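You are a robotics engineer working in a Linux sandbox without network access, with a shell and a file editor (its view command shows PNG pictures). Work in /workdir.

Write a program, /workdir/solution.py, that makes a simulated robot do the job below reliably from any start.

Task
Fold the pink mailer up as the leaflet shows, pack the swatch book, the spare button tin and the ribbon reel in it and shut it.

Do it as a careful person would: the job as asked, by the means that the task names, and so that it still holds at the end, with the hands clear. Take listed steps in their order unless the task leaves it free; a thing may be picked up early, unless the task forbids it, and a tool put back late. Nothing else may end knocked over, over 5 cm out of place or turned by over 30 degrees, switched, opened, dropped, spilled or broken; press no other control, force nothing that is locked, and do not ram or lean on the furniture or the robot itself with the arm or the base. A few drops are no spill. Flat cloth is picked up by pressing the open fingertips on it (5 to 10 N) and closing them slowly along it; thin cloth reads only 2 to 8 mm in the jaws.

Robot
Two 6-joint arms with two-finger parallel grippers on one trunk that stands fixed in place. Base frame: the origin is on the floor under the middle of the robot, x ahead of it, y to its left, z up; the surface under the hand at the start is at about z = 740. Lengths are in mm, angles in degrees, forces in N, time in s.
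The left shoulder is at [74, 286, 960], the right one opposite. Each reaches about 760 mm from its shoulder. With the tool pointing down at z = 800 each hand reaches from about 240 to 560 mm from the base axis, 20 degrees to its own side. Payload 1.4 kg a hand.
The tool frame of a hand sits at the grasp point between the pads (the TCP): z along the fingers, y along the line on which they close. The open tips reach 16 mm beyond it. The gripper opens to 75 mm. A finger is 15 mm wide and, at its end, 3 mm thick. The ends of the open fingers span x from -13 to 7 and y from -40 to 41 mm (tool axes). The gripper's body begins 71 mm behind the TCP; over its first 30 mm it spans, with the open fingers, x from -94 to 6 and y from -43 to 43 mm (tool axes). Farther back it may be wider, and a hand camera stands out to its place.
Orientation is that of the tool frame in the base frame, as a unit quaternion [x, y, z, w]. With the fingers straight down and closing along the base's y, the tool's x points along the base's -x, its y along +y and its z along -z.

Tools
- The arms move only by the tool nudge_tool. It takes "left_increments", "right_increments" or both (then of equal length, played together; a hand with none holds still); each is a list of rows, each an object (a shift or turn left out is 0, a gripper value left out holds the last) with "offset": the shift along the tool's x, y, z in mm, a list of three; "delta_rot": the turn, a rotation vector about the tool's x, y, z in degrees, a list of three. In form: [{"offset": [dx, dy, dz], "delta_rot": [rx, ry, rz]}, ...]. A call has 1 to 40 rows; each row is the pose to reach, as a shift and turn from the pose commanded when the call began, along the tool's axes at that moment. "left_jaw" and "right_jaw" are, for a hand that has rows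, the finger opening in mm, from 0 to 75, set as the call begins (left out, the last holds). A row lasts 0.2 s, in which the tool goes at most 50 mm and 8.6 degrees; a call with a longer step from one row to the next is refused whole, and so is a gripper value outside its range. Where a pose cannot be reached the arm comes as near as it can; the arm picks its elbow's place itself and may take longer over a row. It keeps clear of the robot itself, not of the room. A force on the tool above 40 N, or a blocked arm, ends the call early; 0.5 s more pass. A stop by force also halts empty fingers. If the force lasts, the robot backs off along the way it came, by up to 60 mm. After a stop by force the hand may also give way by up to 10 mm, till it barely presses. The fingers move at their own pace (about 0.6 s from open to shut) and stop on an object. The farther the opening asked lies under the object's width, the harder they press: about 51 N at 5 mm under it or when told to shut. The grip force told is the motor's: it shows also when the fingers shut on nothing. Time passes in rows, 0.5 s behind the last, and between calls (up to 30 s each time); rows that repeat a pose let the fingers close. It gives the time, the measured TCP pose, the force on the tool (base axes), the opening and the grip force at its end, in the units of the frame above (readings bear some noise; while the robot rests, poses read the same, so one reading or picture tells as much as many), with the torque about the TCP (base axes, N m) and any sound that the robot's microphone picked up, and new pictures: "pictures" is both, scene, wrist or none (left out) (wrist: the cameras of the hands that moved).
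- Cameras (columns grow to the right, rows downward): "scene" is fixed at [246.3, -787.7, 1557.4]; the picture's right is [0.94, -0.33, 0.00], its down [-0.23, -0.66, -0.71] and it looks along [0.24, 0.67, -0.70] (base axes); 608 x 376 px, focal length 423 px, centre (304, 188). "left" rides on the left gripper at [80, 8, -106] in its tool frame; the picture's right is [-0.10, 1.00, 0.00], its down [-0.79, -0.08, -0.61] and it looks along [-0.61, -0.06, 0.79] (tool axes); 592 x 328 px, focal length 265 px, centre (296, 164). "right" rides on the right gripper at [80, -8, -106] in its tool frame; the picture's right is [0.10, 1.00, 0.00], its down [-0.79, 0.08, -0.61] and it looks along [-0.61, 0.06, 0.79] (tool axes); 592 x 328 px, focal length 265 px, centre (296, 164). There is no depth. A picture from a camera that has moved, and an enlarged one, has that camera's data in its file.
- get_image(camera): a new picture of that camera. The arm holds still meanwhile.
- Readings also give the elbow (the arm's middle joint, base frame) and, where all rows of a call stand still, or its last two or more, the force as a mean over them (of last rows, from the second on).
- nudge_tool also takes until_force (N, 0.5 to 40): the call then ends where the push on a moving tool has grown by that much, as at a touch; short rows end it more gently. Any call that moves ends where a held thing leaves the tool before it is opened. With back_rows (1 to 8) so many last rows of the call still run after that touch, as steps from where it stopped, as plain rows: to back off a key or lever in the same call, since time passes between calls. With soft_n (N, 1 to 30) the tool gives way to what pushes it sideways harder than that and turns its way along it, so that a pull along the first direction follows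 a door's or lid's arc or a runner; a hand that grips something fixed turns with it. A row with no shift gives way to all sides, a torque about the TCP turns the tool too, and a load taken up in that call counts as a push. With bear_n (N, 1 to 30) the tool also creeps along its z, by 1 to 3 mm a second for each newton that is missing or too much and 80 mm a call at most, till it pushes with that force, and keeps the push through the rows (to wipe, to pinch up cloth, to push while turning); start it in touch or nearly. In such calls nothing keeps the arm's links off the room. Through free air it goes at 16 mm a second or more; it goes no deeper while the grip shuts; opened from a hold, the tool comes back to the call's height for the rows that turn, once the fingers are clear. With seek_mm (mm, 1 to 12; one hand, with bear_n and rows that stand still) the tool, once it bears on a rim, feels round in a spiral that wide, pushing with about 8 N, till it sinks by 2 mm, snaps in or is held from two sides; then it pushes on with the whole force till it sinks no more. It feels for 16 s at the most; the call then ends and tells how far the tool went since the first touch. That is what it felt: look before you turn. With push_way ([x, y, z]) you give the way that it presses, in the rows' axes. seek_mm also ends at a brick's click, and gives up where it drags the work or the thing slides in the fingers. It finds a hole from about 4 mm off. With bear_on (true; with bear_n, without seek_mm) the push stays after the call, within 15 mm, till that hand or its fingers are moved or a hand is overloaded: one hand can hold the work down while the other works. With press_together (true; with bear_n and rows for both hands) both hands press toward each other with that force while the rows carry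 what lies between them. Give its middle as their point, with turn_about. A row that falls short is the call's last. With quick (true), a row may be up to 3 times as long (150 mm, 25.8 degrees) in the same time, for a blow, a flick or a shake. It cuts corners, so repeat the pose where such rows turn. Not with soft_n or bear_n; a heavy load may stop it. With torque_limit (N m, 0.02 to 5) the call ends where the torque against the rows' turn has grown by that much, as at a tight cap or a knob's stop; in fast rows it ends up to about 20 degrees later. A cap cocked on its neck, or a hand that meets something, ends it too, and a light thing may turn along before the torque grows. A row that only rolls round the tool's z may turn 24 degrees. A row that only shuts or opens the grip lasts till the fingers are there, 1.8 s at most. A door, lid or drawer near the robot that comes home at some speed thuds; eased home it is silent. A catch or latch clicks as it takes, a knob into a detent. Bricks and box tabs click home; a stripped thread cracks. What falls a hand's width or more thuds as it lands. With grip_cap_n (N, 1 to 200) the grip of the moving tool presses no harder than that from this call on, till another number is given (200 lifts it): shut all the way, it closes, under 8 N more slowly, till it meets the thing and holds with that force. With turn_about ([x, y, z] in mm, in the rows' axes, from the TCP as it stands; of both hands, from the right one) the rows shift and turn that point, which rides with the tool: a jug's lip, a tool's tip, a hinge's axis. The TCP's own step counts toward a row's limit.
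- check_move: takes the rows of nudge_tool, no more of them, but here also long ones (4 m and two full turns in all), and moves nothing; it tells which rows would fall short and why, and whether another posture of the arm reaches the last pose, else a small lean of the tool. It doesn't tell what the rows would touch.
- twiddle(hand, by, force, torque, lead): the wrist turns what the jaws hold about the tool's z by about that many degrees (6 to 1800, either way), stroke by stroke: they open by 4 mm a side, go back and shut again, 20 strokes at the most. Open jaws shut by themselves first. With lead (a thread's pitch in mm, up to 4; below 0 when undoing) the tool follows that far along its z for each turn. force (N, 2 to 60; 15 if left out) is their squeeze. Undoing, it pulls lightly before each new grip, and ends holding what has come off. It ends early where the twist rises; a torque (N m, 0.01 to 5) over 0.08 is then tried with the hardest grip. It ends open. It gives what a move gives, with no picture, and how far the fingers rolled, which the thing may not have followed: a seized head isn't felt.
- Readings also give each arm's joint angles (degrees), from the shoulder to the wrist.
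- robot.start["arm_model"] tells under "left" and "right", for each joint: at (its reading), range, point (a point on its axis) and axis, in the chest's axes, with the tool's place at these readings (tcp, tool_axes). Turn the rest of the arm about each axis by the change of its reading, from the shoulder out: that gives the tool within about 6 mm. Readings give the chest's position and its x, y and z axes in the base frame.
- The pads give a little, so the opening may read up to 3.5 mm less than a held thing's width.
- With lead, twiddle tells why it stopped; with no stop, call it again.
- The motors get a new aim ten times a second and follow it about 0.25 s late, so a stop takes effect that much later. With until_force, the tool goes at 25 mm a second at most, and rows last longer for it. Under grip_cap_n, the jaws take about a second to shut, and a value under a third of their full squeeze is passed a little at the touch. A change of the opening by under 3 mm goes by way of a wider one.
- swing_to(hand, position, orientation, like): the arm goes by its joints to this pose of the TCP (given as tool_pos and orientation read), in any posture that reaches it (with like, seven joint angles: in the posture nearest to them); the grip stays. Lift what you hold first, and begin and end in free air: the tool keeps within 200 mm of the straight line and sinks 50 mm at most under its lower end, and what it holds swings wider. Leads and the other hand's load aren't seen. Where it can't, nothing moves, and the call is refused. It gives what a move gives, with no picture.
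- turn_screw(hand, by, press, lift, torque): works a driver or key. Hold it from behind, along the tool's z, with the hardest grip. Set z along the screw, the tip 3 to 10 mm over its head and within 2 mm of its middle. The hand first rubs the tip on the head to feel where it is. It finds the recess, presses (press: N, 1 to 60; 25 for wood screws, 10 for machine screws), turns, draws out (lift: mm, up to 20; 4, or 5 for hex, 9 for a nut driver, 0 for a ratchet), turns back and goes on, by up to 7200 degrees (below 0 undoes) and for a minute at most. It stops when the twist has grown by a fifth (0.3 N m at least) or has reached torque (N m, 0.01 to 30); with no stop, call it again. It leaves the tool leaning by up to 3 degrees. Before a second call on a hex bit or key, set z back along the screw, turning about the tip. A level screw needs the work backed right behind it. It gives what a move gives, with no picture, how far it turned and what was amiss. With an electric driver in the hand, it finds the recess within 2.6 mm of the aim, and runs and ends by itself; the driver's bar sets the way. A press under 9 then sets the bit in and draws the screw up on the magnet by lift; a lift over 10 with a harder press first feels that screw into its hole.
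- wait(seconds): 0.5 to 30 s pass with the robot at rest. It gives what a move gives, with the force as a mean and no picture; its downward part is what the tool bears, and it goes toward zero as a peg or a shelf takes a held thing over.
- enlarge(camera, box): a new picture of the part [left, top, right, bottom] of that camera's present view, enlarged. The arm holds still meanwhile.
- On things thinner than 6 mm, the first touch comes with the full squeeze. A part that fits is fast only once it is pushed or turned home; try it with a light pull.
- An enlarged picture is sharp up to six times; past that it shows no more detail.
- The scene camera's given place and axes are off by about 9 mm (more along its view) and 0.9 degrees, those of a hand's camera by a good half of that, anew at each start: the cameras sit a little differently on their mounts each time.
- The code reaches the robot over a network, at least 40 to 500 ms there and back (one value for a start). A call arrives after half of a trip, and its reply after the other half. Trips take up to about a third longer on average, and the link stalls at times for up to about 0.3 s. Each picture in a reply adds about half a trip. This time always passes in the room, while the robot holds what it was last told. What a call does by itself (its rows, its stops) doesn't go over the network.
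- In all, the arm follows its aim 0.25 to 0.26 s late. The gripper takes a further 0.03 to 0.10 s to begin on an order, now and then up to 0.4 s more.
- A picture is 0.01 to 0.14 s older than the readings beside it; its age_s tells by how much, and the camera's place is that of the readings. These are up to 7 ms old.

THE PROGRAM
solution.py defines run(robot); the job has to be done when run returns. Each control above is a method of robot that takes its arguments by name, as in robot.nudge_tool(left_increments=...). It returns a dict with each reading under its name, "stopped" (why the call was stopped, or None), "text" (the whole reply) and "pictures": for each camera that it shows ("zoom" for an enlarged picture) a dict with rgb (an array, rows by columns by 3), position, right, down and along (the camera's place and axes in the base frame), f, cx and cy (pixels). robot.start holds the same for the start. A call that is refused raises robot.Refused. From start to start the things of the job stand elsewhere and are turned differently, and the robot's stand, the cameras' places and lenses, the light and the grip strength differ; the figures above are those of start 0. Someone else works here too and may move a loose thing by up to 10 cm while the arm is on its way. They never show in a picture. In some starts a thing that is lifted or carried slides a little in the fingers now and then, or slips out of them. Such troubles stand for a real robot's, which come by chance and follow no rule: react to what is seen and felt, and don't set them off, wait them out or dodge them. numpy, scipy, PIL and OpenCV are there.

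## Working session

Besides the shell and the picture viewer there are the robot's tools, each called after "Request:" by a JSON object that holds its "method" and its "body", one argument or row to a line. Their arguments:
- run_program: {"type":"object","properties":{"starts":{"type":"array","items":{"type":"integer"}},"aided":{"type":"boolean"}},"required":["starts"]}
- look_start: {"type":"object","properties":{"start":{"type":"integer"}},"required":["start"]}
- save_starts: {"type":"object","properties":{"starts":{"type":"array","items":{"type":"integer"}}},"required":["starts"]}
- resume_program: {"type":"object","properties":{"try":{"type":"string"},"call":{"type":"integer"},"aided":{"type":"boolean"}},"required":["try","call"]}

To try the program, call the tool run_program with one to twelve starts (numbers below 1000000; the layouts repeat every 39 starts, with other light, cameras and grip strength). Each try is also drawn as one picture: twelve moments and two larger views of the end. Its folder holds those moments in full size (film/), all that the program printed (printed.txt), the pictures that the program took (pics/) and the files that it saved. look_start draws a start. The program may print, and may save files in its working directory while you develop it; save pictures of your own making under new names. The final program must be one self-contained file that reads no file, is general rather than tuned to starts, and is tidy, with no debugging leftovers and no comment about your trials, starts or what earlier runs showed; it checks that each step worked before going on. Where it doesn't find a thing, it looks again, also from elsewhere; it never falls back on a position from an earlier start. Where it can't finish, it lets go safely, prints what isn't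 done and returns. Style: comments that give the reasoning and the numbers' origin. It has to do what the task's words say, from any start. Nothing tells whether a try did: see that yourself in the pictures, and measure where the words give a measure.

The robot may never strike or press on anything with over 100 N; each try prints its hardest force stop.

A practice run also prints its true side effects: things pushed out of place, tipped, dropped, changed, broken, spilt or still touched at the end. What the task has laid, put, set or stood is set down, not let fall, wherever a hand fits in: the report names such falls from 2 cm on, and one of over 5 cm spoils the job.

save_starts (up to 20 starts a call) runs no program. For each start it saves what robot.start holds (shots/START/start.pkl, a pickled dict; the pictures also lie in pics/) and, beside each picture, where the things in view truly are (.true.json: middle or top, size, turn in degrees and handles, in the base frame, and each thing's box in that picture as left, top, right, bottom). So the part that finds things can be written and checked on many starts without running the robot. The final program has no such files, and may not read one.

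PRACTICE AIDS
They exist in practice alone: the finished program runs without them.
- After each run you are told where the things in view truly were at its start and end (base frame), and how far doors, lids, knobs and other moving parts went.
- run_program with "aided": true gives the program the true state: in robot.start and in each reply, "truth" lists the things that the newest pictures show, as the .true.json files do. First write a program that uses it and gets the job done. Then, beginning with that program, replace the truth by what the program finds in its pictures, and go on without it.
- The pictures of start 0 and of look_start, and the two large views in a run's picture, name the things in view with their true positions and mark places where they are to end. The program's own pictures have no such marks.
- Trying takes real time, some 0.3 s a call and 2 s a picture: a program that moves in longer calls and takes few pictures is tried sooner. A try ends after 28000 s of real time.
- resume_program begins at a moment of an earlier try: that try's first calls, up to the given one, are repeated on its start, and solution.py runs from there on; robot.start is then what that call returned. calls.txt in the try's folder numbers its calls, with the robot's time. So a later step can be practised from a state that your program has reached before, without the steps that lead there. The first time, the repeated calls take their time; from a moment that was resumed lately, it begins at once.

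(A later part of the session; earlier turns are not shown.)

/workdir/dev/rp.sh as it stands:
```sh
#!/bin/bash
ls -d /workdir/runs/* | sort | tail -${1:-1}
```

Request:
{"method": "resume_program", "body": {
  "try": "runs/026_start16",
  "call": 65,
  "aided": true
}}

```text
start 16: the program ran to its end; ended at 345 s after 111 calls; force stops 0; side effects: mailer back is still touched; picture: runs/028_start16/film.png
truly, at the start (base frame, mm): pink mailer middle [399.0, 109.0, 741.0], turned -14.0 degrees; swatch book middle [300.0, 452.0, 748.0], turned 52.0 degrees; pink mailer inside top [400.0, 113.0, 743.0], turned -14.0 degrees; spare button tin middle [408.0, -145.0, 748.0], turned -2.0 degrees; ribbon reel middle [335.0, -71.0, 748.0], turned -163.0 degrees; pink mailer left front ear middle [264.0, 49.0, 741.0], turned to -0.0 degrees (shut 90.0, open 0.0); pink mailer front wall middle [376.0, 19.0, 741.0], turned to 0.0 degrees (shut 90.0, open 0.0); pink mailer left back ear middle [309.0, 226.0, 741.0], turned to 0.0 degrees (shut 90.0, open 0.0); pink mailer left lid wing middle [338.0, 314.0, 741.0], turned to 0.0 degrees (shut 90.0, open 0.0); pink mailer left outer wall middle [273.0, 141.0, 741.0], turned to -0.0 degrees (shut 90.0, open 0.0); pink mailer left wall top middle [234.0, 151.0, 741.0], turned to 0.0 degrees (shut 90.0, open 0.0); pink mailer back wall middle [421.0, 200.0, 741.0], turned to -0.0 degrees (shut 90.0, open 0.0); pink mailer left inner wall middle [196.0, 161.0, 741.0], turned to 0.0 degrees (shut 90.0, open 0.0); pink mailer lid middle [444.0, 288.0, 741.0], turned to -0.0 degrees (shut 90.0, open 0.0); pink mailer right front ear middle [488.0, -8.0, 741.0], turned to -0.0 degrees (shut 90.0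, open 0.0); pink mailer tuck flap middle [465.0, 373.0, 741.0], turned to -0.0 degrees (shut 90.0, open 0.0)
truly, at the end (base frame, mm): pink mailer middle [399.0, 109.0, 742.0], turned -14.0 degrees; swatch book middle [300.0, 452.0, 748.0], turned 52.0 degrees; pink mailer inside top [400.0, 113.0, 743.0], turned -14.0 degrees; spare button tin middle [408.0, -145.0, 748.0], turned -2.0 degrees; ribbon reel middle [335.0, -71.0, 748.0], turned -163.0 degrees; pink mailer back wall middle [422.0, 199.0, 741.0], turned to 0.1 degrees (shut 90.0, open 0.0); pink mailer front wall middle [377.0, 19.0, 742.0], turned to -0.2 degrees (shut 90.0, open 0.0); pink mailer right front ear middle [489.0, -8.0, 742.0], turned to 0.0 degrees (shut 90.0, open 0.0); pink mailer lid middle [444.0, 288.0, 741.0], turned to 0.0 degrees (shut 90.0, open 0.0); pink mailer left back ear middle [310.0, 226.0, 742.0], turned to 0.1 degrees (shut 90.0, open 0.0); pink mailer right back ear middle [533.0, 170.0, 742.0], turned to 0.1 degrees (shut 90.0, open 0.0); pink mailer left lid wing middle [338.0, 314.0, 742.0], turned to 0.1 degrees (shut 90.0, open 0.0); pink mailer left outer wall middle [273.0, 140.0, 742.0], turned to 0.3 degrees (shut 90.0, open 0.0); pink mailer right outer wall middle [525.0, 77.0, 742.0], turned to 0.3 degrees (shut 90.0, open 0.0); pink mailer right lid wing middle [550.0, 261.0, 742.0], turned to 0.1 degrees (shut 90.0, open 0.0); pink mailer left front ear middle [265.0, 48.0, 742.0], turned to 0.0 degrees (shut 90.0, open 0.0)
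truly, parts that move: pink mailer left front ear turns from 90 (shut) to 0 (open) degrees: -0 at the start, -0 to -0 on the way, 0 at the end; pink mailer front wall turns from 90 (shut) to 0 (open) degrees: 0 at the start, -0.2 to 2.3 on the way, -0.2 at the end; pink mailer left back ear turns from 90 (shut) to 0 (open) degrees: 0 at the start, 0 to 0.1 on the way, 0.1 at the end; pink mailer left lid wing turns from 90 (shut) to 0 (open) degrees: 0 at the start, 0 to 0.1 on the way, 0.1 at the end; pink mailer left outer wall turns from 90 (shut) to 0 (open) degrees: -0 at the start, -0 to 0.7 on the way, 0.3 at the end; pink mailer left wall top turns from 90 (shut) to 0 (open) degrees: 0 at the start, 0 to 0 on the way, -0 at the end; pink mailer back wall turns from 90 (shut) to 0 (open) degrees: -0 at the start, -0 to 4.9 on the way, 0.1 at the end; pink mailer left inner wall turns from 90 (shut) to 0 (open) degrees: 0 at the start, 0 to 0 on the way, 0 at the end
```

```bash
cd /workdir; grep RES $(dev/rp.sh)/log.txt | cut -c1-250
```

```text
RES a [1.0, [69.0, 7.0], [69.0, 9.0], [69.0, 15.0], [69.0, 13.0]] tilt 4 1.9
RES b [1.3, [69.0, 11.0], [69.0, 12.0], [70.0, 16.0], [68.0, 14.0]] tilt 4 2.3
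RES c [0.8, [70.0, 7.0], [70.0, 9.0], [70.0, 14.0], [70.0, 11.0]] tilt 4 1.6
RES d [0.4, [50.0, 16.0], [48.0, 18.0], [44.0, 23.0], [55.0, 25.0]] tilt 0 -0.1
RES e [0.4, [69.0, 8.0], [67.0, 14.0], [68.0, 15.0], 'the right hand cannot reach [426.  18. 776.]'] tilt 4 2.0
RES f [0.8, [70.0, 8.0], [68.0, 10.0]] tilt 4 1.3
```

```bash
cd /workdir; ls; ls dev src runs; wc -l src/* dev/*.py
```

```text
dev
pics
runs
shots
solution.py
src
start0
dev:
__pycache__
a.png
build.py
cal1.pkl
cal1.py
cal2.py
core.py
err.py
exp.py
expcal.py
fric.py
geom.py
gn.py
harness.py
layouts.py
lib0.py
model0.py
mont.py
rect.png
rect.py
rp.sh
sheet.py
sheet0.png
sheet18.png
sheet27.png
sheet36.png
sheet9.png
show.py
tipfit.py
tips.py
tmpl.py
truebox.py

runs:
003_start4
004_start33
005_start6
006_start6
007_start1
007_start20
008_start6
009_start15
010_start15
011_start15
012_start15
013_start15
014_start15
015_start16
016_start16
017_start16
018_start16
019_start16
020_start16
021_start15
022_start15
023_start16
024_start16
025_start16
026_start16
027_start16
028_start16

src:
a_geom.py
b_arm.py
c_motion.py
d_blank.py
   75 src/a_geom.py
  146 src/b_arm.py
   72 src/c_motion.py
   62 src/d_blank.py
    2 dev/build.py
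   16 dev/cal1.py
   36 dev/cal2.py
  355 dev/core.py
   11 dev/err.py
   44 dev/exp.py
   45 dev/expcal.py
   13 dev/fric.py
   21 dev/geom.py
    7 dev/gn.py
   19 dev/harness.py
   10 dev/layouts.py
   94 dev/lib0.py
   69 dev/model0.py
   18 dev/mont.py
   16 dev/rect.py
   17 dev/sheet.py
   30 dev/show.py
   27 dev/tipfit.py
   16 dev/tips.py
   22 dev/tmpl.py
   10 dev/truebox.py
 1253 total
```

```bash
cd /workdir; cat src/a_geom.py src/b_arm.py src/c_motion.py
```

```text
import math

import cv2
import numpy as np
from scipy.spatial.transform import Rotation

# ---------------------------------------------------------------- geometry helpers

EX, EY, EZ = np.eye(3)


def rot(vector):
    """Rotation matrix of a rotation vector in degrees."""
    return cv2.Rodrigues(np.radians(np.asarray(vector, float)))[0]


def rotvec(matrix):
    return np.degrees(Rotation.from_matrix(matrix[:3, :3]).as_rotvec())


def pose(matrix=None, origin=(0, 0, 0)):
    out = np.eye(4)
    if matrix is not None:
        out[:3, :3] = matrix
    out[:3, 3] = origin
    return out


def inverse(frame):
    return pose(frame[:3, :3].T, -frame[:3, :3].T @ frame[:3, 3])


def apply(frame, points):
    return np.asarray(points, float) @ frame[:3, :3].T + frame[:3, 3]


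def shifted(frame, shift):
    return pose(frame[:3, :3], frame[:3, 3] + shift)


def turn_about(point, vector):
    matrix = rot(vector)
    return pose(matrix, point - matrix @ point)


def unit(vector):
    vector = np.asarray(vector, float)
    return vector / np.linalg.norm(vector, axis=-1, keepdims=True)


def wrap(angle):
    return (angle + 180) % 360 - 180


def sind(angle):
    return math.sin(math.radians(angle))


def cosd(angle):
    return math.cos(math.radians(angle))


def between(first, second, share):
    step = rotvec(first[:3, :3].T @ second[:3, :3])
    return pose(first[:3, :3] @ rot(share * step), first[:3, 3] + share * (second[:3, 3] - first[:3, 3]))


def distance(first, second):
    """How far two poses lie apart: (mm, degrees)."""
    return (np.linalg.norm(first[:3, 3] - second[:3, 3]),
            np.linalg.norm(rotvec(first[:3, :3].T @ second[:3, :3])))


class Trouble(Exception):
    """A step did not work and cannot be mended."""


# ---------------------------------------------------------------- arm model

# Link lengths and joint ranges are those of robot.start["arm_model"].
SIDES = {"left": 1, "right": -1}
JOINT_RANGE = np.array([[-148, 173], [-88, 118], [22, 175], [-88, 88], [2, 178], [-118, 118.]])
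UPPER_ARM, FOREARM, FOREARM_RISE, WRIST, HAND, HAND_OFFSET = 264, 245, 60, 74, 166.3, 44
TOOL_AT_ZERO = np.array([[0, 0, 1.], [0, 1, 0], [-1, 0, 0]])
DOWN = np.diag([-1., 1, -1])
TIP = 16                                    # the fingertips reach this far beyond the TCP
# Degrees by which friction keeps each joint behind its aim, and the joints' stiffness in N mm a degree.
FRICTION_LAG = np.array([0.25, 0.6, 0.55, 0.35, 0.42, 0.42])
STIFFNESS = np.radians([80e3, 80e3, 80e3, 10e3, 10e3, 10e3])
# One sigma of what is unknown of an arm: joint zeros (deg), camera mount (deg, mm), sag (deg a N m),
# play under gravity (deg), link lengths (mm), stand (deg, mm), play behind the last motion (deg).
ARM_SIGMA = np.r_[0.7, 0.8, 1.2, 4, 2, 4, [0.5] * 3, [3.5] * 3, 0.07, 0.2, 0.5, 0.8, 0.06, 0.1, 0.15, 0.15,
                  [2] * 3, 0.4, 0.6, 0.2, 12, 6, 3, [0.06] * 6]
PLAY = np.array([0.15, 0.05, 0.02, 0.05, 0.1, 0.1])


def chain(side, q, stretch=(0, 0, 0)):
    """Tool pose, and a point on and the direction of each joint's axis."""
    foot = np.array([60, 300. * side, 960])
    turned = rot([0, 0, -side * q[0]])
    shoulder = foot + 20 * turned[:, 0]
    across = turned[:, 1]
    elbow = shoulder + turned @ rot([0, q[1], 0]) @ [0, 0, UPPER_ARM + stretch[0]]
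    wrist = elbow + turned @ rot([0, q[1] + q[2] - 90, 0]) @ [FOREARM + stretch[1], 0, FOREARM_RISE]
    pitched = turned @ rot([0, q[1] + q[2] + q[3] - 90, 0])
    knuckle = wrist + (WRIST + stretch[2]) * pitched[:, 0]
    hand = pitched @ rot([0, 0, side * (q[4] - 90)]) @ rot([-side * q[5], 0, 0])
    tool = pose(hand @ TOOL_AT_ZERO, knuckle + hand @ [HAND, 0, -HAND_OFFSET])
    return (tool, np.array([foot, shoulder, elbow, wrist, knuckle, knuckle]),
            np.array([-side * EZ, across, across, across, side * pitched[:, 2], -side * hand[:, 0]]))


def joints_for(side, tool):
    """Joint angles for a tool pose (elbow up), and the room left to the nearest limit (below 0: out of reach)."""
    knuckle = tool[:3, 3] - HAND * tool[:3, 2] - HAND_OFFSET * tool[:3, 0] - [60, 300 * side, 960]
    azimuth = math.atan2(knuckle[1], knuckle[0])
    hand = rot([0, 0, -math.degrees(azimuth)]) @ tool[:3, :3] @ TOOL_AT_ZERO.T
    yaw = math.asin(max(-1, min(1, hand[1, 0])))
    pitch = (math.atan2(-hand[2, 0], hand[0, 0]) + math.pi / 2) % (2 * math.pi) - math.pi / 2
    roll = math.atan2(-hand[1, 2], hand[1, 1])
    out = math.hypot(knuckle[0], knuckle[1]) - 20 - WRIST * math.cos(pitch)
    up = knuckle[2] + WRIST * math.sin(pitch)
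    reach, lower = math.hypot(out, up), math.hypot(FOREARM, FOREARM_RISE)
    bend = math.acos(max(-1, min(1, (reach ** 2 - UPPER_ARM ** 2 - lower ** 2) / (2 * UPPER_ARM * lower))))
    shoulder = math.atan2(out, up) - math.atan2(lower * math.sin(bend), UPPER_ARM + lower * math.cos(bend))
    elbow = bend + math.atan2(FOREARM_RISE, FOREARM)
    q = np.degrees([-side * azimuth, shoulder, elbow, pitch - shoulder - elbow + math.pi / 2,
                    math.pi / 2 + side * yaw, -side * roll])
    room = min((q - JOINT_RANGE[:, 0]).min(), (JOINT_RANGE[:, 1] - q).min())
    return q, room - max(0, reach - UPPER_ARM - lower)


def gravity_torque(side, q):
    """Rough torque of the links' weight on each joint in N m; only its course with the posture matters."""
    tool, at, axes = chain(side, q)
    centres = np.array([(at[1] + at[2]) / 2, (at[2] + at[3]) / 2, (at[3] + at[4]) / 2,
                        at[4] + 20 * tool[:3, 2], at[4] + 80 * tool[:3, 2]])
    weights = 9.81e-3 * np.array([1.5, 1.0, 0.45, 0.4, 0.7])
    levers = np.array([weights[j - 1:] @ (centres[j - 1:] - at[j]) for j in range(1, 5)])
    return axes[1:5, 1] * levers[:, 0] - axes[1:5, 0] * levers[:, 1]


def true_pose(side, q, errors, way=0, load=None):
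    """Where the tool really is at the motor angles q, if the arm has these errors (see ARM_SIGMA)."""
    load = gravity_torque(side, q) if load is None else load
    real = q + errors[:6] + (errors[29:35] - PLAY) * way
    real[1:5] += errors[12:16] * load + errors[16:20] * np.tanh(load / 0.15)
    stand = shifted(turn_about(np.array([60, 300. * side, 960]), errors[23:26]), errors[26:29])
    return stand @ chain(side, real, errors[20:23])[0]


def camera_mount(side, errors):
    """The hand camera (x right, y down, z along) in the tool frame: the stated mount plus its error."""
    along = unit([-0.609, -0.060 * side, 0.791])
    right = unit([-0.098 * side, 0.995, 0])
    stated = pose(np.c_[right, np.cross(along, right), along], [79.6, 7.8 * side, -106])
    return stated @ pose(rot(errors[6:9]), errors[9:12])


def hand_pose(tip, yaw=0, lean=(0, 0), finger=(0, 0)):
    """Tool pose that has the point `finger` (tool x, y) of the fingers' end at `tip`.

    At yaw 0 the camera is on the -x side; lean is the way (x, y) and the angle by which the wrist leans over.
    """
    axes = rot([-lean[1], lean[0], 0]) @ rot([0, 0, yaw]) @ DOWN
    return pose(axes, np.asarray(tip, float) - axes @ [finger[0], finger[1], TIP])


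class Arm:
    """One arm: what it was told, what it reads, and the errors that turn readings into true poses."""

    def __init__(self, name, reading):
        self.name, self.side = name, SIDES[name]
        self.errors = np.zeros(len(ARM_SIGMA))
        self.read(reading)
        self.aim = self.q.copy()            # the joint angles of the commanded pose
        self.goal = self.q.copy()           # the same without the lead that makes up for friction
        self.way = np.zeros(6)              # the way each joint went last
        self.push = np.zeros(3)             # the force with which the fingertips are meant to push
        self.jaw = self.opening

    def read(self, reading):
        stated = pose(Rotation.from_quat(reading[self.name + "_orientation"]).as_matrix(),
                      reading[self.name + "_tool_pos"])
        self.q = joints_for(self.side, stated)[0]
        self.opening = reading[self.name + "_opening"]

    def pose_at(self, q):
        return true_pose(self.side, q, self.errors)

    @property
    def pose(self):
        return true_pose(self.side, self.q, self.errors, self.way)

    @property
    def tip(self):
        return apply(self.pose, [0, 0, TIP])

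    @property
    def target(self):
        return self.pose_at(self.goal - self.give(self.goal - self.give(self.goal, self.push), self.push))

    def solve(self, tool):
        """Motor angles that truly bring the tool to this pose, and their room."""
        stated = tool
        for _ in range(3):
            stated = stated @ inverse(self.pose_at(joints_for(self.side, stated)[0])) @ tool
        return joints_for(self.side, stated)

    def give(self, q, force):
        """By how many degrees the soft joints give when the fingertips push with this force."""
        tool, at, axes = chain(self.side, q)
        return np.cross(axes, apply(tool, [0, 0, TIP]) - at) @ force / STIFFNESS

    def force(self):
        """The force with which the fingertips push, from how far the joints stand off their aim."""
        tool, at, axes = chain(self.side, self.q)
        levers = np.radians(np.cross(axes, apply(tool, [0, 0, TIP]) - at))
        scale = np.radians(1) * STIFFNESS
        return np.linalg.lstsq(levers / (scale * FRICTION_LAG)[:, None], (self.goal - self.q) / FRICTION_LAG,
                               rcond=None)[0]


# ---------------------------------------------------------------- moving

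class Robot:
    """Both arms, moved along paths of true poses."""

    def __init__(self, robot):
        self.robot = robot
        self.arms = {name: Arm(name, robot.start) for name in SIDES}
        self.left, self.right = self.arms["left"], self.arms["right"]
        self.sounds = []

    def call(self, tool, **arguments):
        reply = getattr(self.robot, tool)(**arguments)
        if "left_tool_pos" in reply:
            for arm in self.arms.values():
                arm.read(reply)
        self.sounds += [str(value) for key, value in reply.items() if "sound" in key or "hear" in key]
        return reply

    def line(self, arm, poses, step=25, turn=6, push=(0, 0, 0)):
        """Joint angles for rows along straight lines through these poses, while the push grows to `push`."""
        rows, last, push = [], arm.target, np.asarray(push, float)
        for goal in poses:
            far, angle = distance(last, goal)
            q = arm.solve(goal)[0]
            far += distance(chain(arm.side, q + arm.give(q, push - arm.push))[0], chain(arm.side, q)[0])[0]
            count = max(1, math.ceil(max(far / step, angle / turn) - 1e-3))
            for share in np.arange(1, count + 1) / count:
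                q, room = arm.solve(between(last, goal, share))
                if room < 1:
                    raise Trouble(f"the {arm.name} hand cannot reach {np.round(goal[:3, 3])}")
                rows.append(q + arm.give(q, arm.push + share * (push - arm.push)))
            last, arm.push = goal, push
        return rows

    def play(self, rows, jaws=None, rest=0, **options):
        """Send rows of joint angles, {arm: rows}; each joint is led by its friction lag."""
        jaws = jaws or {}
        rows = {**{arm: [arm.goal] for arm in jaws}, **rows}
        count = max(map(len, rows.values())) + rest
        for first in range(0, count, 40):
            arguments = dict(options)
            for arm, path in rows.items():
                back, steps = inverse(chain(arm.side, arm.aim)[0]), []
                for k in range(first, min(count, first + 40)):
                    q = path[min(k, len(path) - 1)]
                    arm.way = np.clip(arm.way + (q - arm.goal) / 0.15, -1, 1)
                    arm.goal, arm.aim = q, q + FRICTION_LAG * arm.way
                    step = back @ chain(arm.side, arm.aim)[0]
                    steps.append({"offset": step[:3, 3].tolist(), "delta_rot": rotvec(step).tolist()})
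                arguments[arm.name + "_increments"] = steps
                if arm in jaws:
                    arm.jaw = arguments[arm.name + "_jaw"] = float(jaws[arm])
            reply = self.call("nudge_tool", **arguments)
            if reply["stopped"] or any("hand" in key and "camera" not in key for key in reply):
                for arm in rows:
                    arm.aim, arm.goal, arm.way = arm.q.copy(), arm.q.copy(), np.zeros(6)
                raise Trouble("a move ended early: " + str(reply["stopped"] or [k for k in reply if "hand" in k]))

    def move(self, arm, *poses, step=25, turn=6, jaw=None, rest=0, push=(0, 0, 0), **options):
        self.play({arm: self.line(arm, poses, step, turn, push)}, None if jaw is None else {arm: jaw}, rest, **options)

    def grip(self, arm, jaw, **options):
        self.play({}, {arm: jaw}, rest=3, **options)

    def swing(self, arm, goal, **options):
        q = arm.solve(goal)[0]
        far = distance(arm.target, goal)
        count = int(max(np.abs(q - arm.goal).max() / 4.5, far[0] / 30, far[1] / 6)) + 1
        self.play({arm: [arm.goal + (q - arm.goal) * (k + 1) / count for k in range(count)]}, **options)
```

```bash
cd /workdir; cat src/d_blank.py dev/exp.py dev/harness.py dev/expcal.py dev/model0.py dev/gn.py dev/show.py dev/truebox.py dev/layouts.py
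```

```text
# ---------------------------------------------------------------- the mailer

# The mailer's frame: origin in the middle of the floor's card, x to the right wall, y to the lid, z up.
# All measures are those of the die-cut blank, in mm.
TABLE = 740
CARD = 2.8
HALF_X, HALF_Y, HEIGHT = 93.2, 56.5, 73


class Panel:
    def __init__(self, parent, pivot, axis, outline):
        self.parent = parent
        self.pivot, self.axis = np.array([*pivot, 0.]), np.array([*axis, 0.])
        self.outline = np.array(outline, float)     # counter-clockwise, as it lies in the flat blank


def make_panels():
    def mirrored(half):
        return half + [(-x, y) for x, y in half[::-1]]

    panels = {
        "floor": Panel(None, (0, 0), (0, 0), mirrored([(93.2, -56.5), (93.2, 56.5)])),
        "front": Panel("floor", (0, -56.5), (-1, 0),
                       mirrored([(0.1, -118.3), (7.8, -121.5), (11, -129.3), (90.7, -129.3), (90.7, -56.5)])),
        "back": Panel("floor", (0, 56.5), (1, 0), mirrored([(90.6, 56.5), (90.6, 129.6)])),
        "lid": Panel("back", (0, 129.6), (1, 0), mirrored([(83, 129.6), (83, 239.2)])),
        "tuck": Panel("lid", (0, 239.2), (1, 0), mirrored(
            [(77.7, 239.2), (77.7, 283.5), (76, 291.8), (71.3, 299), (64.2, 303.9), (55.8, 305.6)])),
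    }
    ear = [(90, 59.8), (138.9, 59.8), (142.9, 63.8), (142.9, 111.5), (117.5, 125.7), (90, 127.4)]
    for end, sign in (("R", 1), ("L", -1)):
        for name, parent, outline in (
                ("back ear", "back", ear),
                ("front ear", "front", [(x, -y) for x, y in ear[::-1]]),
                ("outer", "floor", [(93.2, -56.3), (98.2, -57.9), (166.4, -57.9), (166.4, 57.9), (98.2, 57.9),
                                    (93.2, 56.3)]),
                ("top", "outer " + end, [(166.4, -53.9), (173.2, -53.9), (173.2, 53.9), (166.4, 53.9)]),
                ("inner", "top " + end, [(173.2, -53.9), (245, -50.6), (245, 50.6), (173.2, 53.9)]),
                ("wing", "lid", [(82, 132.2), (92.3, 133.6), (103.4, 137.6), (115.9, 145.4), (132.5, 161.1),
                                 (146.4, 178.5), (146.4, 210), (82, 232.8)])):
            panels[f"{name} {end}"] = Panel(parent, (sign * outline[0][0], 0), (0, -sign),
                                            [(sign * x, y) for x, y in outline][::sign])
    return panels


PANELS = make_panels()
HINGES = [name for name in PANELS if name != "floor"]


def panel_frames(angles):
    """For each panel the map from its place in the flat blank to its place when folded by these angles."""
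    frames = {"floor": np.eye(4)}
    for name in HINGES:
        panel = PANELS[name]
        frames[name] = frames[panel.parent] @ turn_about(panel.pivot, panel.axis * angles.get(name, 0))
    return frames


def box_pose(x, y, yaw):
    return pose(rot([0, 0, yaw]), [x, y, TABLE + CARD / 2])
from core import *
import core,harness,pickle,os
from harness import say
class DB(Robot):
    """dev robot: logs every move"""
    def play(s,rows,jaws=None,rest=0,**o):
        try: Robot.play(s,rows,jaws,rest,**o)
        finally:
            r=s.robot.log[s.robot.n]
            for a in set(rows)|set(jaws or {}):
                Mi=inverse(s.M) if hasattr(s,'M') else np.eye(4)
                say(f"[{s.robot.n}] {getattr(s,"tag","")} {a.name[0]} tip{apply(Mi,a.tip)} off{Mi[:3,:3]@(a.tip-apply(a.target,[0,0,TIP]))} F{Mi[:3,:3]@a.force()} Fr{Mi[:3,:3]@np.array(r[a.name+'_wrist_force'])} o{a.opening}",r['stopped'] or '',*s.sounds);s.sounds.clear()
    def W(s,tip,yaw=0,lean=(0,0),finger=(0,0)):
        """hand pose in the mailer frame (yaw 0: camera to the front)"""
        return s.M@hand_pose(tip,yaw+90,lean,finger)
    def F(s,*f): return s.M[:3,:3]@np.array(f,float)
    def see(s,p=(0,0,30),w=230,*cams):
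        c=s.scene;d=apply(s.M,p)-c['position'];z=d@c['along']
        u=c['cx']+c['f']*(d@c['right'])/z;v=c['cy']+c['f']*(d@c['down'])/z;k=w*c['f']/z
        s.call('enlarge',camera='scene',box=[int(x) for x in(max(0,u-k),max(0,v-k*.62),min(608,u+k),min(376,v+k*.62))]);n0=s.robot.n
        for cam in cams: s.call('get_image',camera=cam)
        T=s.robot.truth
        m=T['']
        say(f'   SEE {n0}: box',m['centre'],m['yaw'],m['tilt'],{k.replace('right ','R').replace('left ','L').replace(' wall',''):round(v['now']) for k,v in T.items() if 'now' in v and v['n']>=n0 and abs(v['now'])>.6})
    def zoom(s,arm,p,w=50):
        u=apply(inverse(camera_mount(arm.side,arm.errors)),p);u=u[:2]/u[2]*264.8+[296,164]
        return s.call('enlarge',camera=arm.name,box=[int(u[0]-w),int(u[1]-w*.55),int(u[0]+w),int(u[1]+w*.55)])
    def trueM(s):
        T=s.robot.truth;n=T['']['n']
        LOC={'right outer wall':(93.2,0),'left outer wall':(-93.2,0),'front wall':(0,-56.5),'back wall':(0,56.5)}
        a=[0j];b=[complex(*T['']['centre'][:2])];ys=[]
        for k,v in LOC.items():
            if k in T and T[k]['n']==n: a.append(complex(*v));b.append(complex(*T[k]['pivot'][:2]))
        a=np.array(a);b=np.array(b);r=np.vdot(a-a.mean(),b-b.mean())+1e4*np.exp(1j*np.radians(T['']['yaw']));r/=abs(r);c=b.mean()-r*a.mean()
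        s.M=box_pose(c.real,c.imag,np.degrees(np.angle(r)));return s.M
    def ckpt(s,name):
        r=s.robot;s.robot=None;pickle.dump((r.n,s,r.truth),open(f'ck_{name}.pkl','wb'));s.robot=r;say('CKPT',name,r.n);print('CKPT',name,r.n)
def begin(robot,ck=None):
    if ck is None:
        B=DB(harness.Proxy(robot));B.scene={k:v for k,v in robot.start['pictures']['scene'].items() if k!='rgb'};return B
    import glob
    n,B,tr=pickle.load(open(sorted(glob.glob(f'/workdir/runs/{ck[0]:03d}_*/ck_{ck[1]}.pkl'))[-1],'rb'));B.robot=harness.Proxy(robot,n);B.robot.truth=tr;B.left=B.arms['left'];B.right=B.arms['right']
    for a in B.arms.values(): a.push=getattr(a,'push',np.zeros(3))
    return B
"""dev harness: logging + checkpoints"""
import pickle,os,sys,glob,time
import numpy as np
from PIL import Image
np.set_printoptions(precision=1,suppress=True,linewidth=220)
def say(*a):
    with open('log.txt','a') as f: print(*a,file=f)
class Proxy:
    def __init__(s,robot,n=0):
        s._r=robot;s.start=robot.start;s.Refused=robot.Refused;s.n=n;s.log={n:robot.start};s.truth={};s._take(robot.start);s.hook=None
    def _take(s,r):
        for x in r.get('truth') or []: s.truth[x['name'].replace('pink mailer','').strip()]=dict(x,n=s.n)
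    def __getattr__(s,name):
        if name.startswith('_'): raise AttributeError(name)
        def f(**k):
            r=getattr(s._r,name)(**k);s.n+=1;s.log[s.n]=dict(r,tool=name);s._take(r)
            return r
        return f
    def save(s): pickle.dump(s.log,open('log.pkl','wb'))
from core import *
import core
from harness import say
import model0
def find_tip(c,u0):
    lum=c['rgb'].astype('f4').mean(-1);x,y=int(u0[0]),int(u0[1])
    p=cv2.resize(lum[y-22:y+26,x-22:x+22],None,fx=6,fy=6,interpolation=cv2.INTER_CUBIC)
    if np.percentile(p[:36],5)<85: return None
    thr=(np.median(p[:60])+np.percentile(p,4))/2
    n,lab=cv2.connectedComponents((p<thr).astype('u1'));k=np.bincount(lab[-1][lab[-1]>0],minlength=2).argmax()
    if k==0: return None
    m=lab==k;top=np.argmax(m.any(1));xs=np.nonzero(m[top+9])[0]
    if top<10 or len(xs)>60: return None
    return np.array([x-22+(xs.mean()+.5)/6,y-22+(top)/6])
from gn import gn
TIPS=np.array([[5.4,-38.8,15.6],[5.4,38.8,15.6]])
def pj(C,P): p=apply(inverse(C),P);return p[...,:2]/p[...,2:]*264.8+[296,164]
def calibrate(B,M,n=14):
    rng=np.random.default_rng(1)
    park={h:hand_pose([330,430*SIDES[h],935],30*SIDES[h]) for h in SIDES}
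    for h,a in B.arms.items(): B.swing(a,park[h])
    o,_=model0.outline();P=apply(M,np.c_[o,0*o[:,0]])
    for h,a in B.arms.items():
        X=camera_mount(a.side,a.errors);D=[];tips=[]
        while len(D)<n:
            ax=rng.normal(size=2);ax*=rng.uniform(0,45)/np.linalg.norm(ax)
            T=hand_pose([rng.uniform(240,520),rng.uniform(-100,250)*a.side,rng.uniform(810,920)],rng.uniform(-60,130)*-a.side,ax)
            q,mm=a.solve(T)
            if mm<10: continue
            path=[chain(a.side,a.goal+(q-a.goal)*t)[0] for t in np.linspace(0,1,12)]
            if min(p[2,3] for p in path)<815 or min((p@X)[0,3] for p in path)<190 or min(p[0,3] for p in path)<220: continue
            u=pj(T@X,P);vis=(u[:,0]>0)&(u[:,0]<592)&(u[:,1]>0)&(u[:,1]<np.where(abs(u[:,0]-296)<80,280,170))
            if vis.sum()<190: continue
            B.swing(a,T,rest=2);c=B.call('get_image',camera=h)['pictures'][h]
            C,k,e=model0.fitflat(c,M);Pp,tg,m=model0.fitflat.obs
            say('cal',h,k,e,a.goal-a.q)
            D.append((a.q.copy(),a.way.copy(),Pp[::2],tg[::2]+.5,m[::2],gravity_torque(a.side,a.q),e))
            U=[find_tip(c,u) for u in pj(X,TIPS)]
            if all(u is not None for u in U): tips.append(U)
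        tp=np.median(tips,0);say(tp,np.std(tips,0),len(tips))
        def res(x):
            X=camera_mount(a.side,x)
            return np.concatenate([((pj(true_pose(a.side,q,x,w,g)@X,Pp)-tg)*m).sum(1)*.5 for q,w,Pp,tg,m,g,e in D if e<.45]+[np.tile((pj(X,TIPS)-tp).ravel(),10)])
        x,r,sd=gn(res,np.zeros(35),ARM_SIGMA);say(h,'rms',2*1.48*np.median(abs(r)),x)
        B.swing(a,park[h]);a.errors=x
import numpy as np,cv2
from lib0 import *
TH=2.8
def sym(h): return h+[(-x,y) for x,y in h[::-1]]
def build():
    P={}
    def add(n,par,piv,ax,poly): P[n]=dict(par=par,piv=np.array([*piv,0.]),ax=np.array([*ax,0.]),poly=np.array(poly,float))
    add('floor',None,(0,0),(0,0),sym([(93.2,-56.5),(93.2,56.5)]))
    add('front',"floor",(0,-56.5),(-1,0),sym([(0.01,-118.3),(7.8,-121.5),(11,-129.3),(90.7,-129.3),(90.7,-56.5)]))
    add('back','floor',(0,56.5),(1,0),sym([(90.6,56.5),(90.6,129.6)]))
    add('lid','back',(0,129.6),(1,0),sym([(83,129.6),(83,239.2)]))
    add('tuck','lid',(0,239.2),(1,0),sym([(77.7,239.2),(77.7,283.5),(76,291.8),(71.3,299),(64.2,303.9),(55.8,305.6)]))
    for n,s in(('R',1),('L',-1)):
        def side(name,par,x,poly): add(name+n,par,(s*x,0),(0,-s),[(s*a,b) for a,b in poly][::s])
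        ear=[(90,59.8),(138.9,59.8),(142.9,63.8),(142.9,111.5),(117.5,125.7),(90,127.4)]
        side('bear','back',90,ear);side('fear','front',90,[(a,-b) for a,b in ear][::-1])
        side('outer','floor',93.2,[(93.2,-56.3),(98.2,-57.9),(166.4,-57.9),(166.4,57.9),(98.2,57.9),(93.2,56.3)])
        side('top','outer'+n,166.4,[(166.4,-53.9),(173.2,-53.9),(173.2,53.9),(166.4,53.9)])
        side('inner','top'+n,173.2,[(173.2,-53.9),(245,-50.6),(245,50.6),(173.2,53.9)])
        side('wing','lid',82,[(82,132.2),(92.3,133.6),(103.4,137.6),(115.9,145.4),(132.5,161.1),(146.4,178.5),(146.4,210),(82,232.8)])
    return P
PAN=build()
def frames(ang):
    F={}
    for n,p in PAN.items():
        if p['par'] is None: F[n]=np.eye(4);continue
        R=rv(p['ax']*ang.get(n,0));F[n]=F[p['par']]@pose(R,p['piv']-R@p['piv'])
    return F
def inside(poly,q):
    a=poly[:,None,:];b=np.roll(poly,-1,0)[:,None,:]
    c=((a[...,1]>q[:,1])!=(b[...,1]>q[:,1]))&(q[:,0]<(b[...,0]-a[...,0])*(q[:,1]-a[...,1])/(b[...,1]-a[...,1]+1e-12)+a[...,0])
    return c.sum(0)%2==1
def outline(step=5):
    pts=[];nor=[]
    for n,p in PAN.items():
        for a,b in zip(p['poly'],np.roll(p['poly'],-1,0)):
            l=np.linalg.norm(b-a);k=int(l/step)
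            if k<1: continue
            t=(b-a)/l
            for i in range(k): pts.append(a+(b-a)*(i+.5)/k);nor.append([t[1],-t[0]])
    pts=np.array(pts);nor=np.array(nor);ok=np.ones(len(pts),bool)
    for p in PAN.values(): ok&=~inside(p['poly'],pts+nor*6)&~inside(p['poly'],pts+nor*1)
    return pts[ok],nor[ok]
def camT(c): return pose(np.c_[c['right'],c['down'],c['along']],c['position'])
def proj(c,C,P):
    d=(P-C[:3,3])@C[:3,:3];return d[...,:2]/np.maximum(d[...,2:],1)*c['f']+[c['cx']-.5,c['cy']-.5]
def pinkness(rgb):
    f=rgb.astype('f4');return (f[...,0]+f[...,2]-2*f[...,1])/(f.sum(-1)+30)
def samp(im,uv): return cv2.remap(im,uv[...,0].astype('f4'),uv[...,1].astype('f4'),cv2.INTER_LINEAR,borderMode=cv2.BORDER_REPLICATE)
def fitflat(c,M):
    """camera pose from the flat blank at M"""
    from scipy.optimize import least_squares
    o,n=outline();P=np.c_[o,np.full(len(o),TH/2)]@M[:3,:3].T+M[:3,3];N=np.c_[n,0*n[:,0]]@M[:3,:3].T
    C0=camT(c);k=pinkness(c['rgb']);lum=c['rgb'].astype('f4').mean(-1)
    hi=np.percentile(k,93);tab=np.median(k[k<hi*.4]);H,W=k.shape
    x=np.zeros(6);CC=lambda x:pose(rv(x[:3])@C0[:3,:3],C0[:3,3]+x[3:])
    for rad in(30,20,12,8,5,3,3):
        u=proj(c,CC(x),P);t=proj(c,CC(x),P+np.cross([0,0,1],N))-u;m=np.c_[t[:,1],-t[:,0]];m/=np.linalg.norm(m,axis=1)[:,None]
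        m*=np.sign(((proj(c,CC(x),P+N)-u)*m).sum(1))[:,None]
        s=np.arange(-rad-3,rad+3.1,.5);uv=u[:,None]+m[:,None]*s[None,:,None]
        v=samp(k,uv);l=samp(lum,uv)
        g=(v[:,:-4]-v[:,4:]);g[:,:4]=0;g[:,-4:]=0;j=g.argmax(1);r=np.arange(len(j))
        gm,gp=g[r,np.maximum(j-1,0)],g[r,np.minimum(j+1,g.shape[1]-1)];d=s[j+2]+.5*np.clip(.5*(gp-gm)/(2*g[r,j]-gm-gp+1e-9),-.5,.5)
        ok=(g[r,j]>.35*(hi-tab))&(l[r,np.minimum(j+9,len(s)-1)]>.5*l[r,np.maximum(j-2,0)])&(u[:,0]>3)&(u[:,0]<W-3)&(u[:,1]>3)&(u[:,1]<H-3)
        tg=u+m*d[:,None]
        f=lambda x:np.r_[((proj(c,CC(x),P[ok])-tg[ok])*m[ok]).sum(1),x[:3]/4,x[3:]/15]
        rr=least_squares(f,x,loss='cauchy',f_scale=max(.5,rad/6));x=rr.x
    good=np.abs(rr.fun[:-6])<1;fitflat.obs=(P[ok][good],tg[ok][good],m[ok][good])
    return CC(x),ok.sum(),np.median(np.abs(rr.fun))
import numpy as np
def gn(res,x,sig,nprior=0,it=8,scale=1.):
    for k in range(it):
        r=res(x);J=np.array([(res(x+e*sig*1e-3)-r)*1e3 for e in np.eye(len(x))]).T
        w=1/(1+(r/(scale*max(1,8/2**k)))**2)
        H=J.T@(J*w[:,None])+np.eye(len(x));x=x-sig*np.linalg.solve(H,J.T@(w*r)+x/sig)
    return x,res(x),np.sqrt(np.diag(np.linalg.inv(H)))*sig
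# show.py run idx:cam ... -> dev/a.png
import sys,pickle,glob
from PIL import Image,ImageDraw
def grid(ims,names,out,cols=3,scale=1):
    w=int(max(i.width for i in ims)*scale);h=int(max(i.height for i in ims)*scale)
    W=Image.new('RGB',(w*min(cols,len(ims)),h*((len(ims)+cols-1)//cols)))
    for i,(im,f) in enumerate(zip(ims,names)):
        im=im.resize((int(im.width*scale),int(im.height*scale)),Image.LANCZOS)
        ImageDraw.Draw(im).text((3,3),f,fill=(255,255,0))
        W.paste(im,(w*(i%cols),h*(i//cols)))
    W.save(out)
def rundir(r): return sorted(glob.glob(f'/workdir/runs/{int(r):03d}_*'))[-1] if r!='l' else sorted(glob.glob('/workdir/runs/*'),key=lambda f:int(f.split('/')[-1].split('_')[0]))[-1]
if __name__=='__main__':
    a=sys.argv[1:];cols=3;sc=1
    while a[0].startswith('-'):
        if a[0]=='-c': cols=int(a[1])
        if a[0]=='-s': sc=float(a[1])
        a=a[2:]
    L=pickle.load(open(rundir(a[0])+'/log.pkl','rb'))
    ims=[];names=[]
    L=L if isinstance(L,dict) else dict(enumerate(L))
    sel=a[1:] or [str(i) for i in list(L)[1:]]
    for x in sel:
        i,_,c=x.partition(':')
        rng=range(int(i.split('-')[0]),int(i.split('-')[-1])+1)
        for i in rng:
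          if i in L:
            for k,p in (L[i].get('pictures') or {}).items():
                if k.startswith(c): ims.append(Image.fromarray(p['rgb']));names.append(f'{i} {k}')
    grid(ims,names,'/workdir/dev/a.png',cols,sc); print(names)

import json,numpy as np
LOC={'':(0,0),'right outer wall':(130.0,0),'left outer wall':(-130,0),'right wall top':(169.9,0),'left wall top':(-169.9,0),'right inner wall':(209.05,0),'left inner wall':(-209.05,0),'front wall':(0,-92.9),'back wall':(0,93),'right front ear':(115.2,-91.6),'left front ear':(-115.2,-91.6),'right back ear':(115.2,91.6),'left back ear':(-115.2,91.6),'left lid wing':(-109.1,184),'right lid wing':(109.1,184),'lid':(0,184.5)}
def true_box(s):
    T={}
    for c in ['scene','left','right']:
        for t in json.load(open(f'/workdir/shots/{s}/pics/000_{c}.true.json'))['things']: T[t['name'].replace('pink mailer','').strip()]=t
    a=np.array([complex(*LOC[k]) for k in LOC if k in T]);b=np.array([complex(*T[k]['centre'][:2]) for k in LOC if k in T])
    r=np.vdot(a-a.mean(),b-b.mean());r/=abs(r);c=b.mean()-r*a.mean()
    return c.real,c.imag,np.degrees(np.angle(r))
import json,sys,numpy as np
from truebox import true_box
def items(s):
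    T={}
    for c in ['scene','left','right']:
        for t in json.load(open(f'/workdir/shots/{s}/pics/000_{c}.true.json'))['things']: T[t['name']]=t
    return {k.split()[-1]:(*T[k]['centre'][:2],T[k]['yaw']) for k in('swatch book','spare button tin','ribbon reel') if k in T}
if __name__=='__main__':
  for s in range(39):
    I=items(s);print(s,*[int(round(v)) for v in true_box(s)],'|',*[f"{k[0]}{int(v[0])},{int(v[1])}"+(f",{int(v[2])}" if k=='book' else '') for k,v in I.items()])
```

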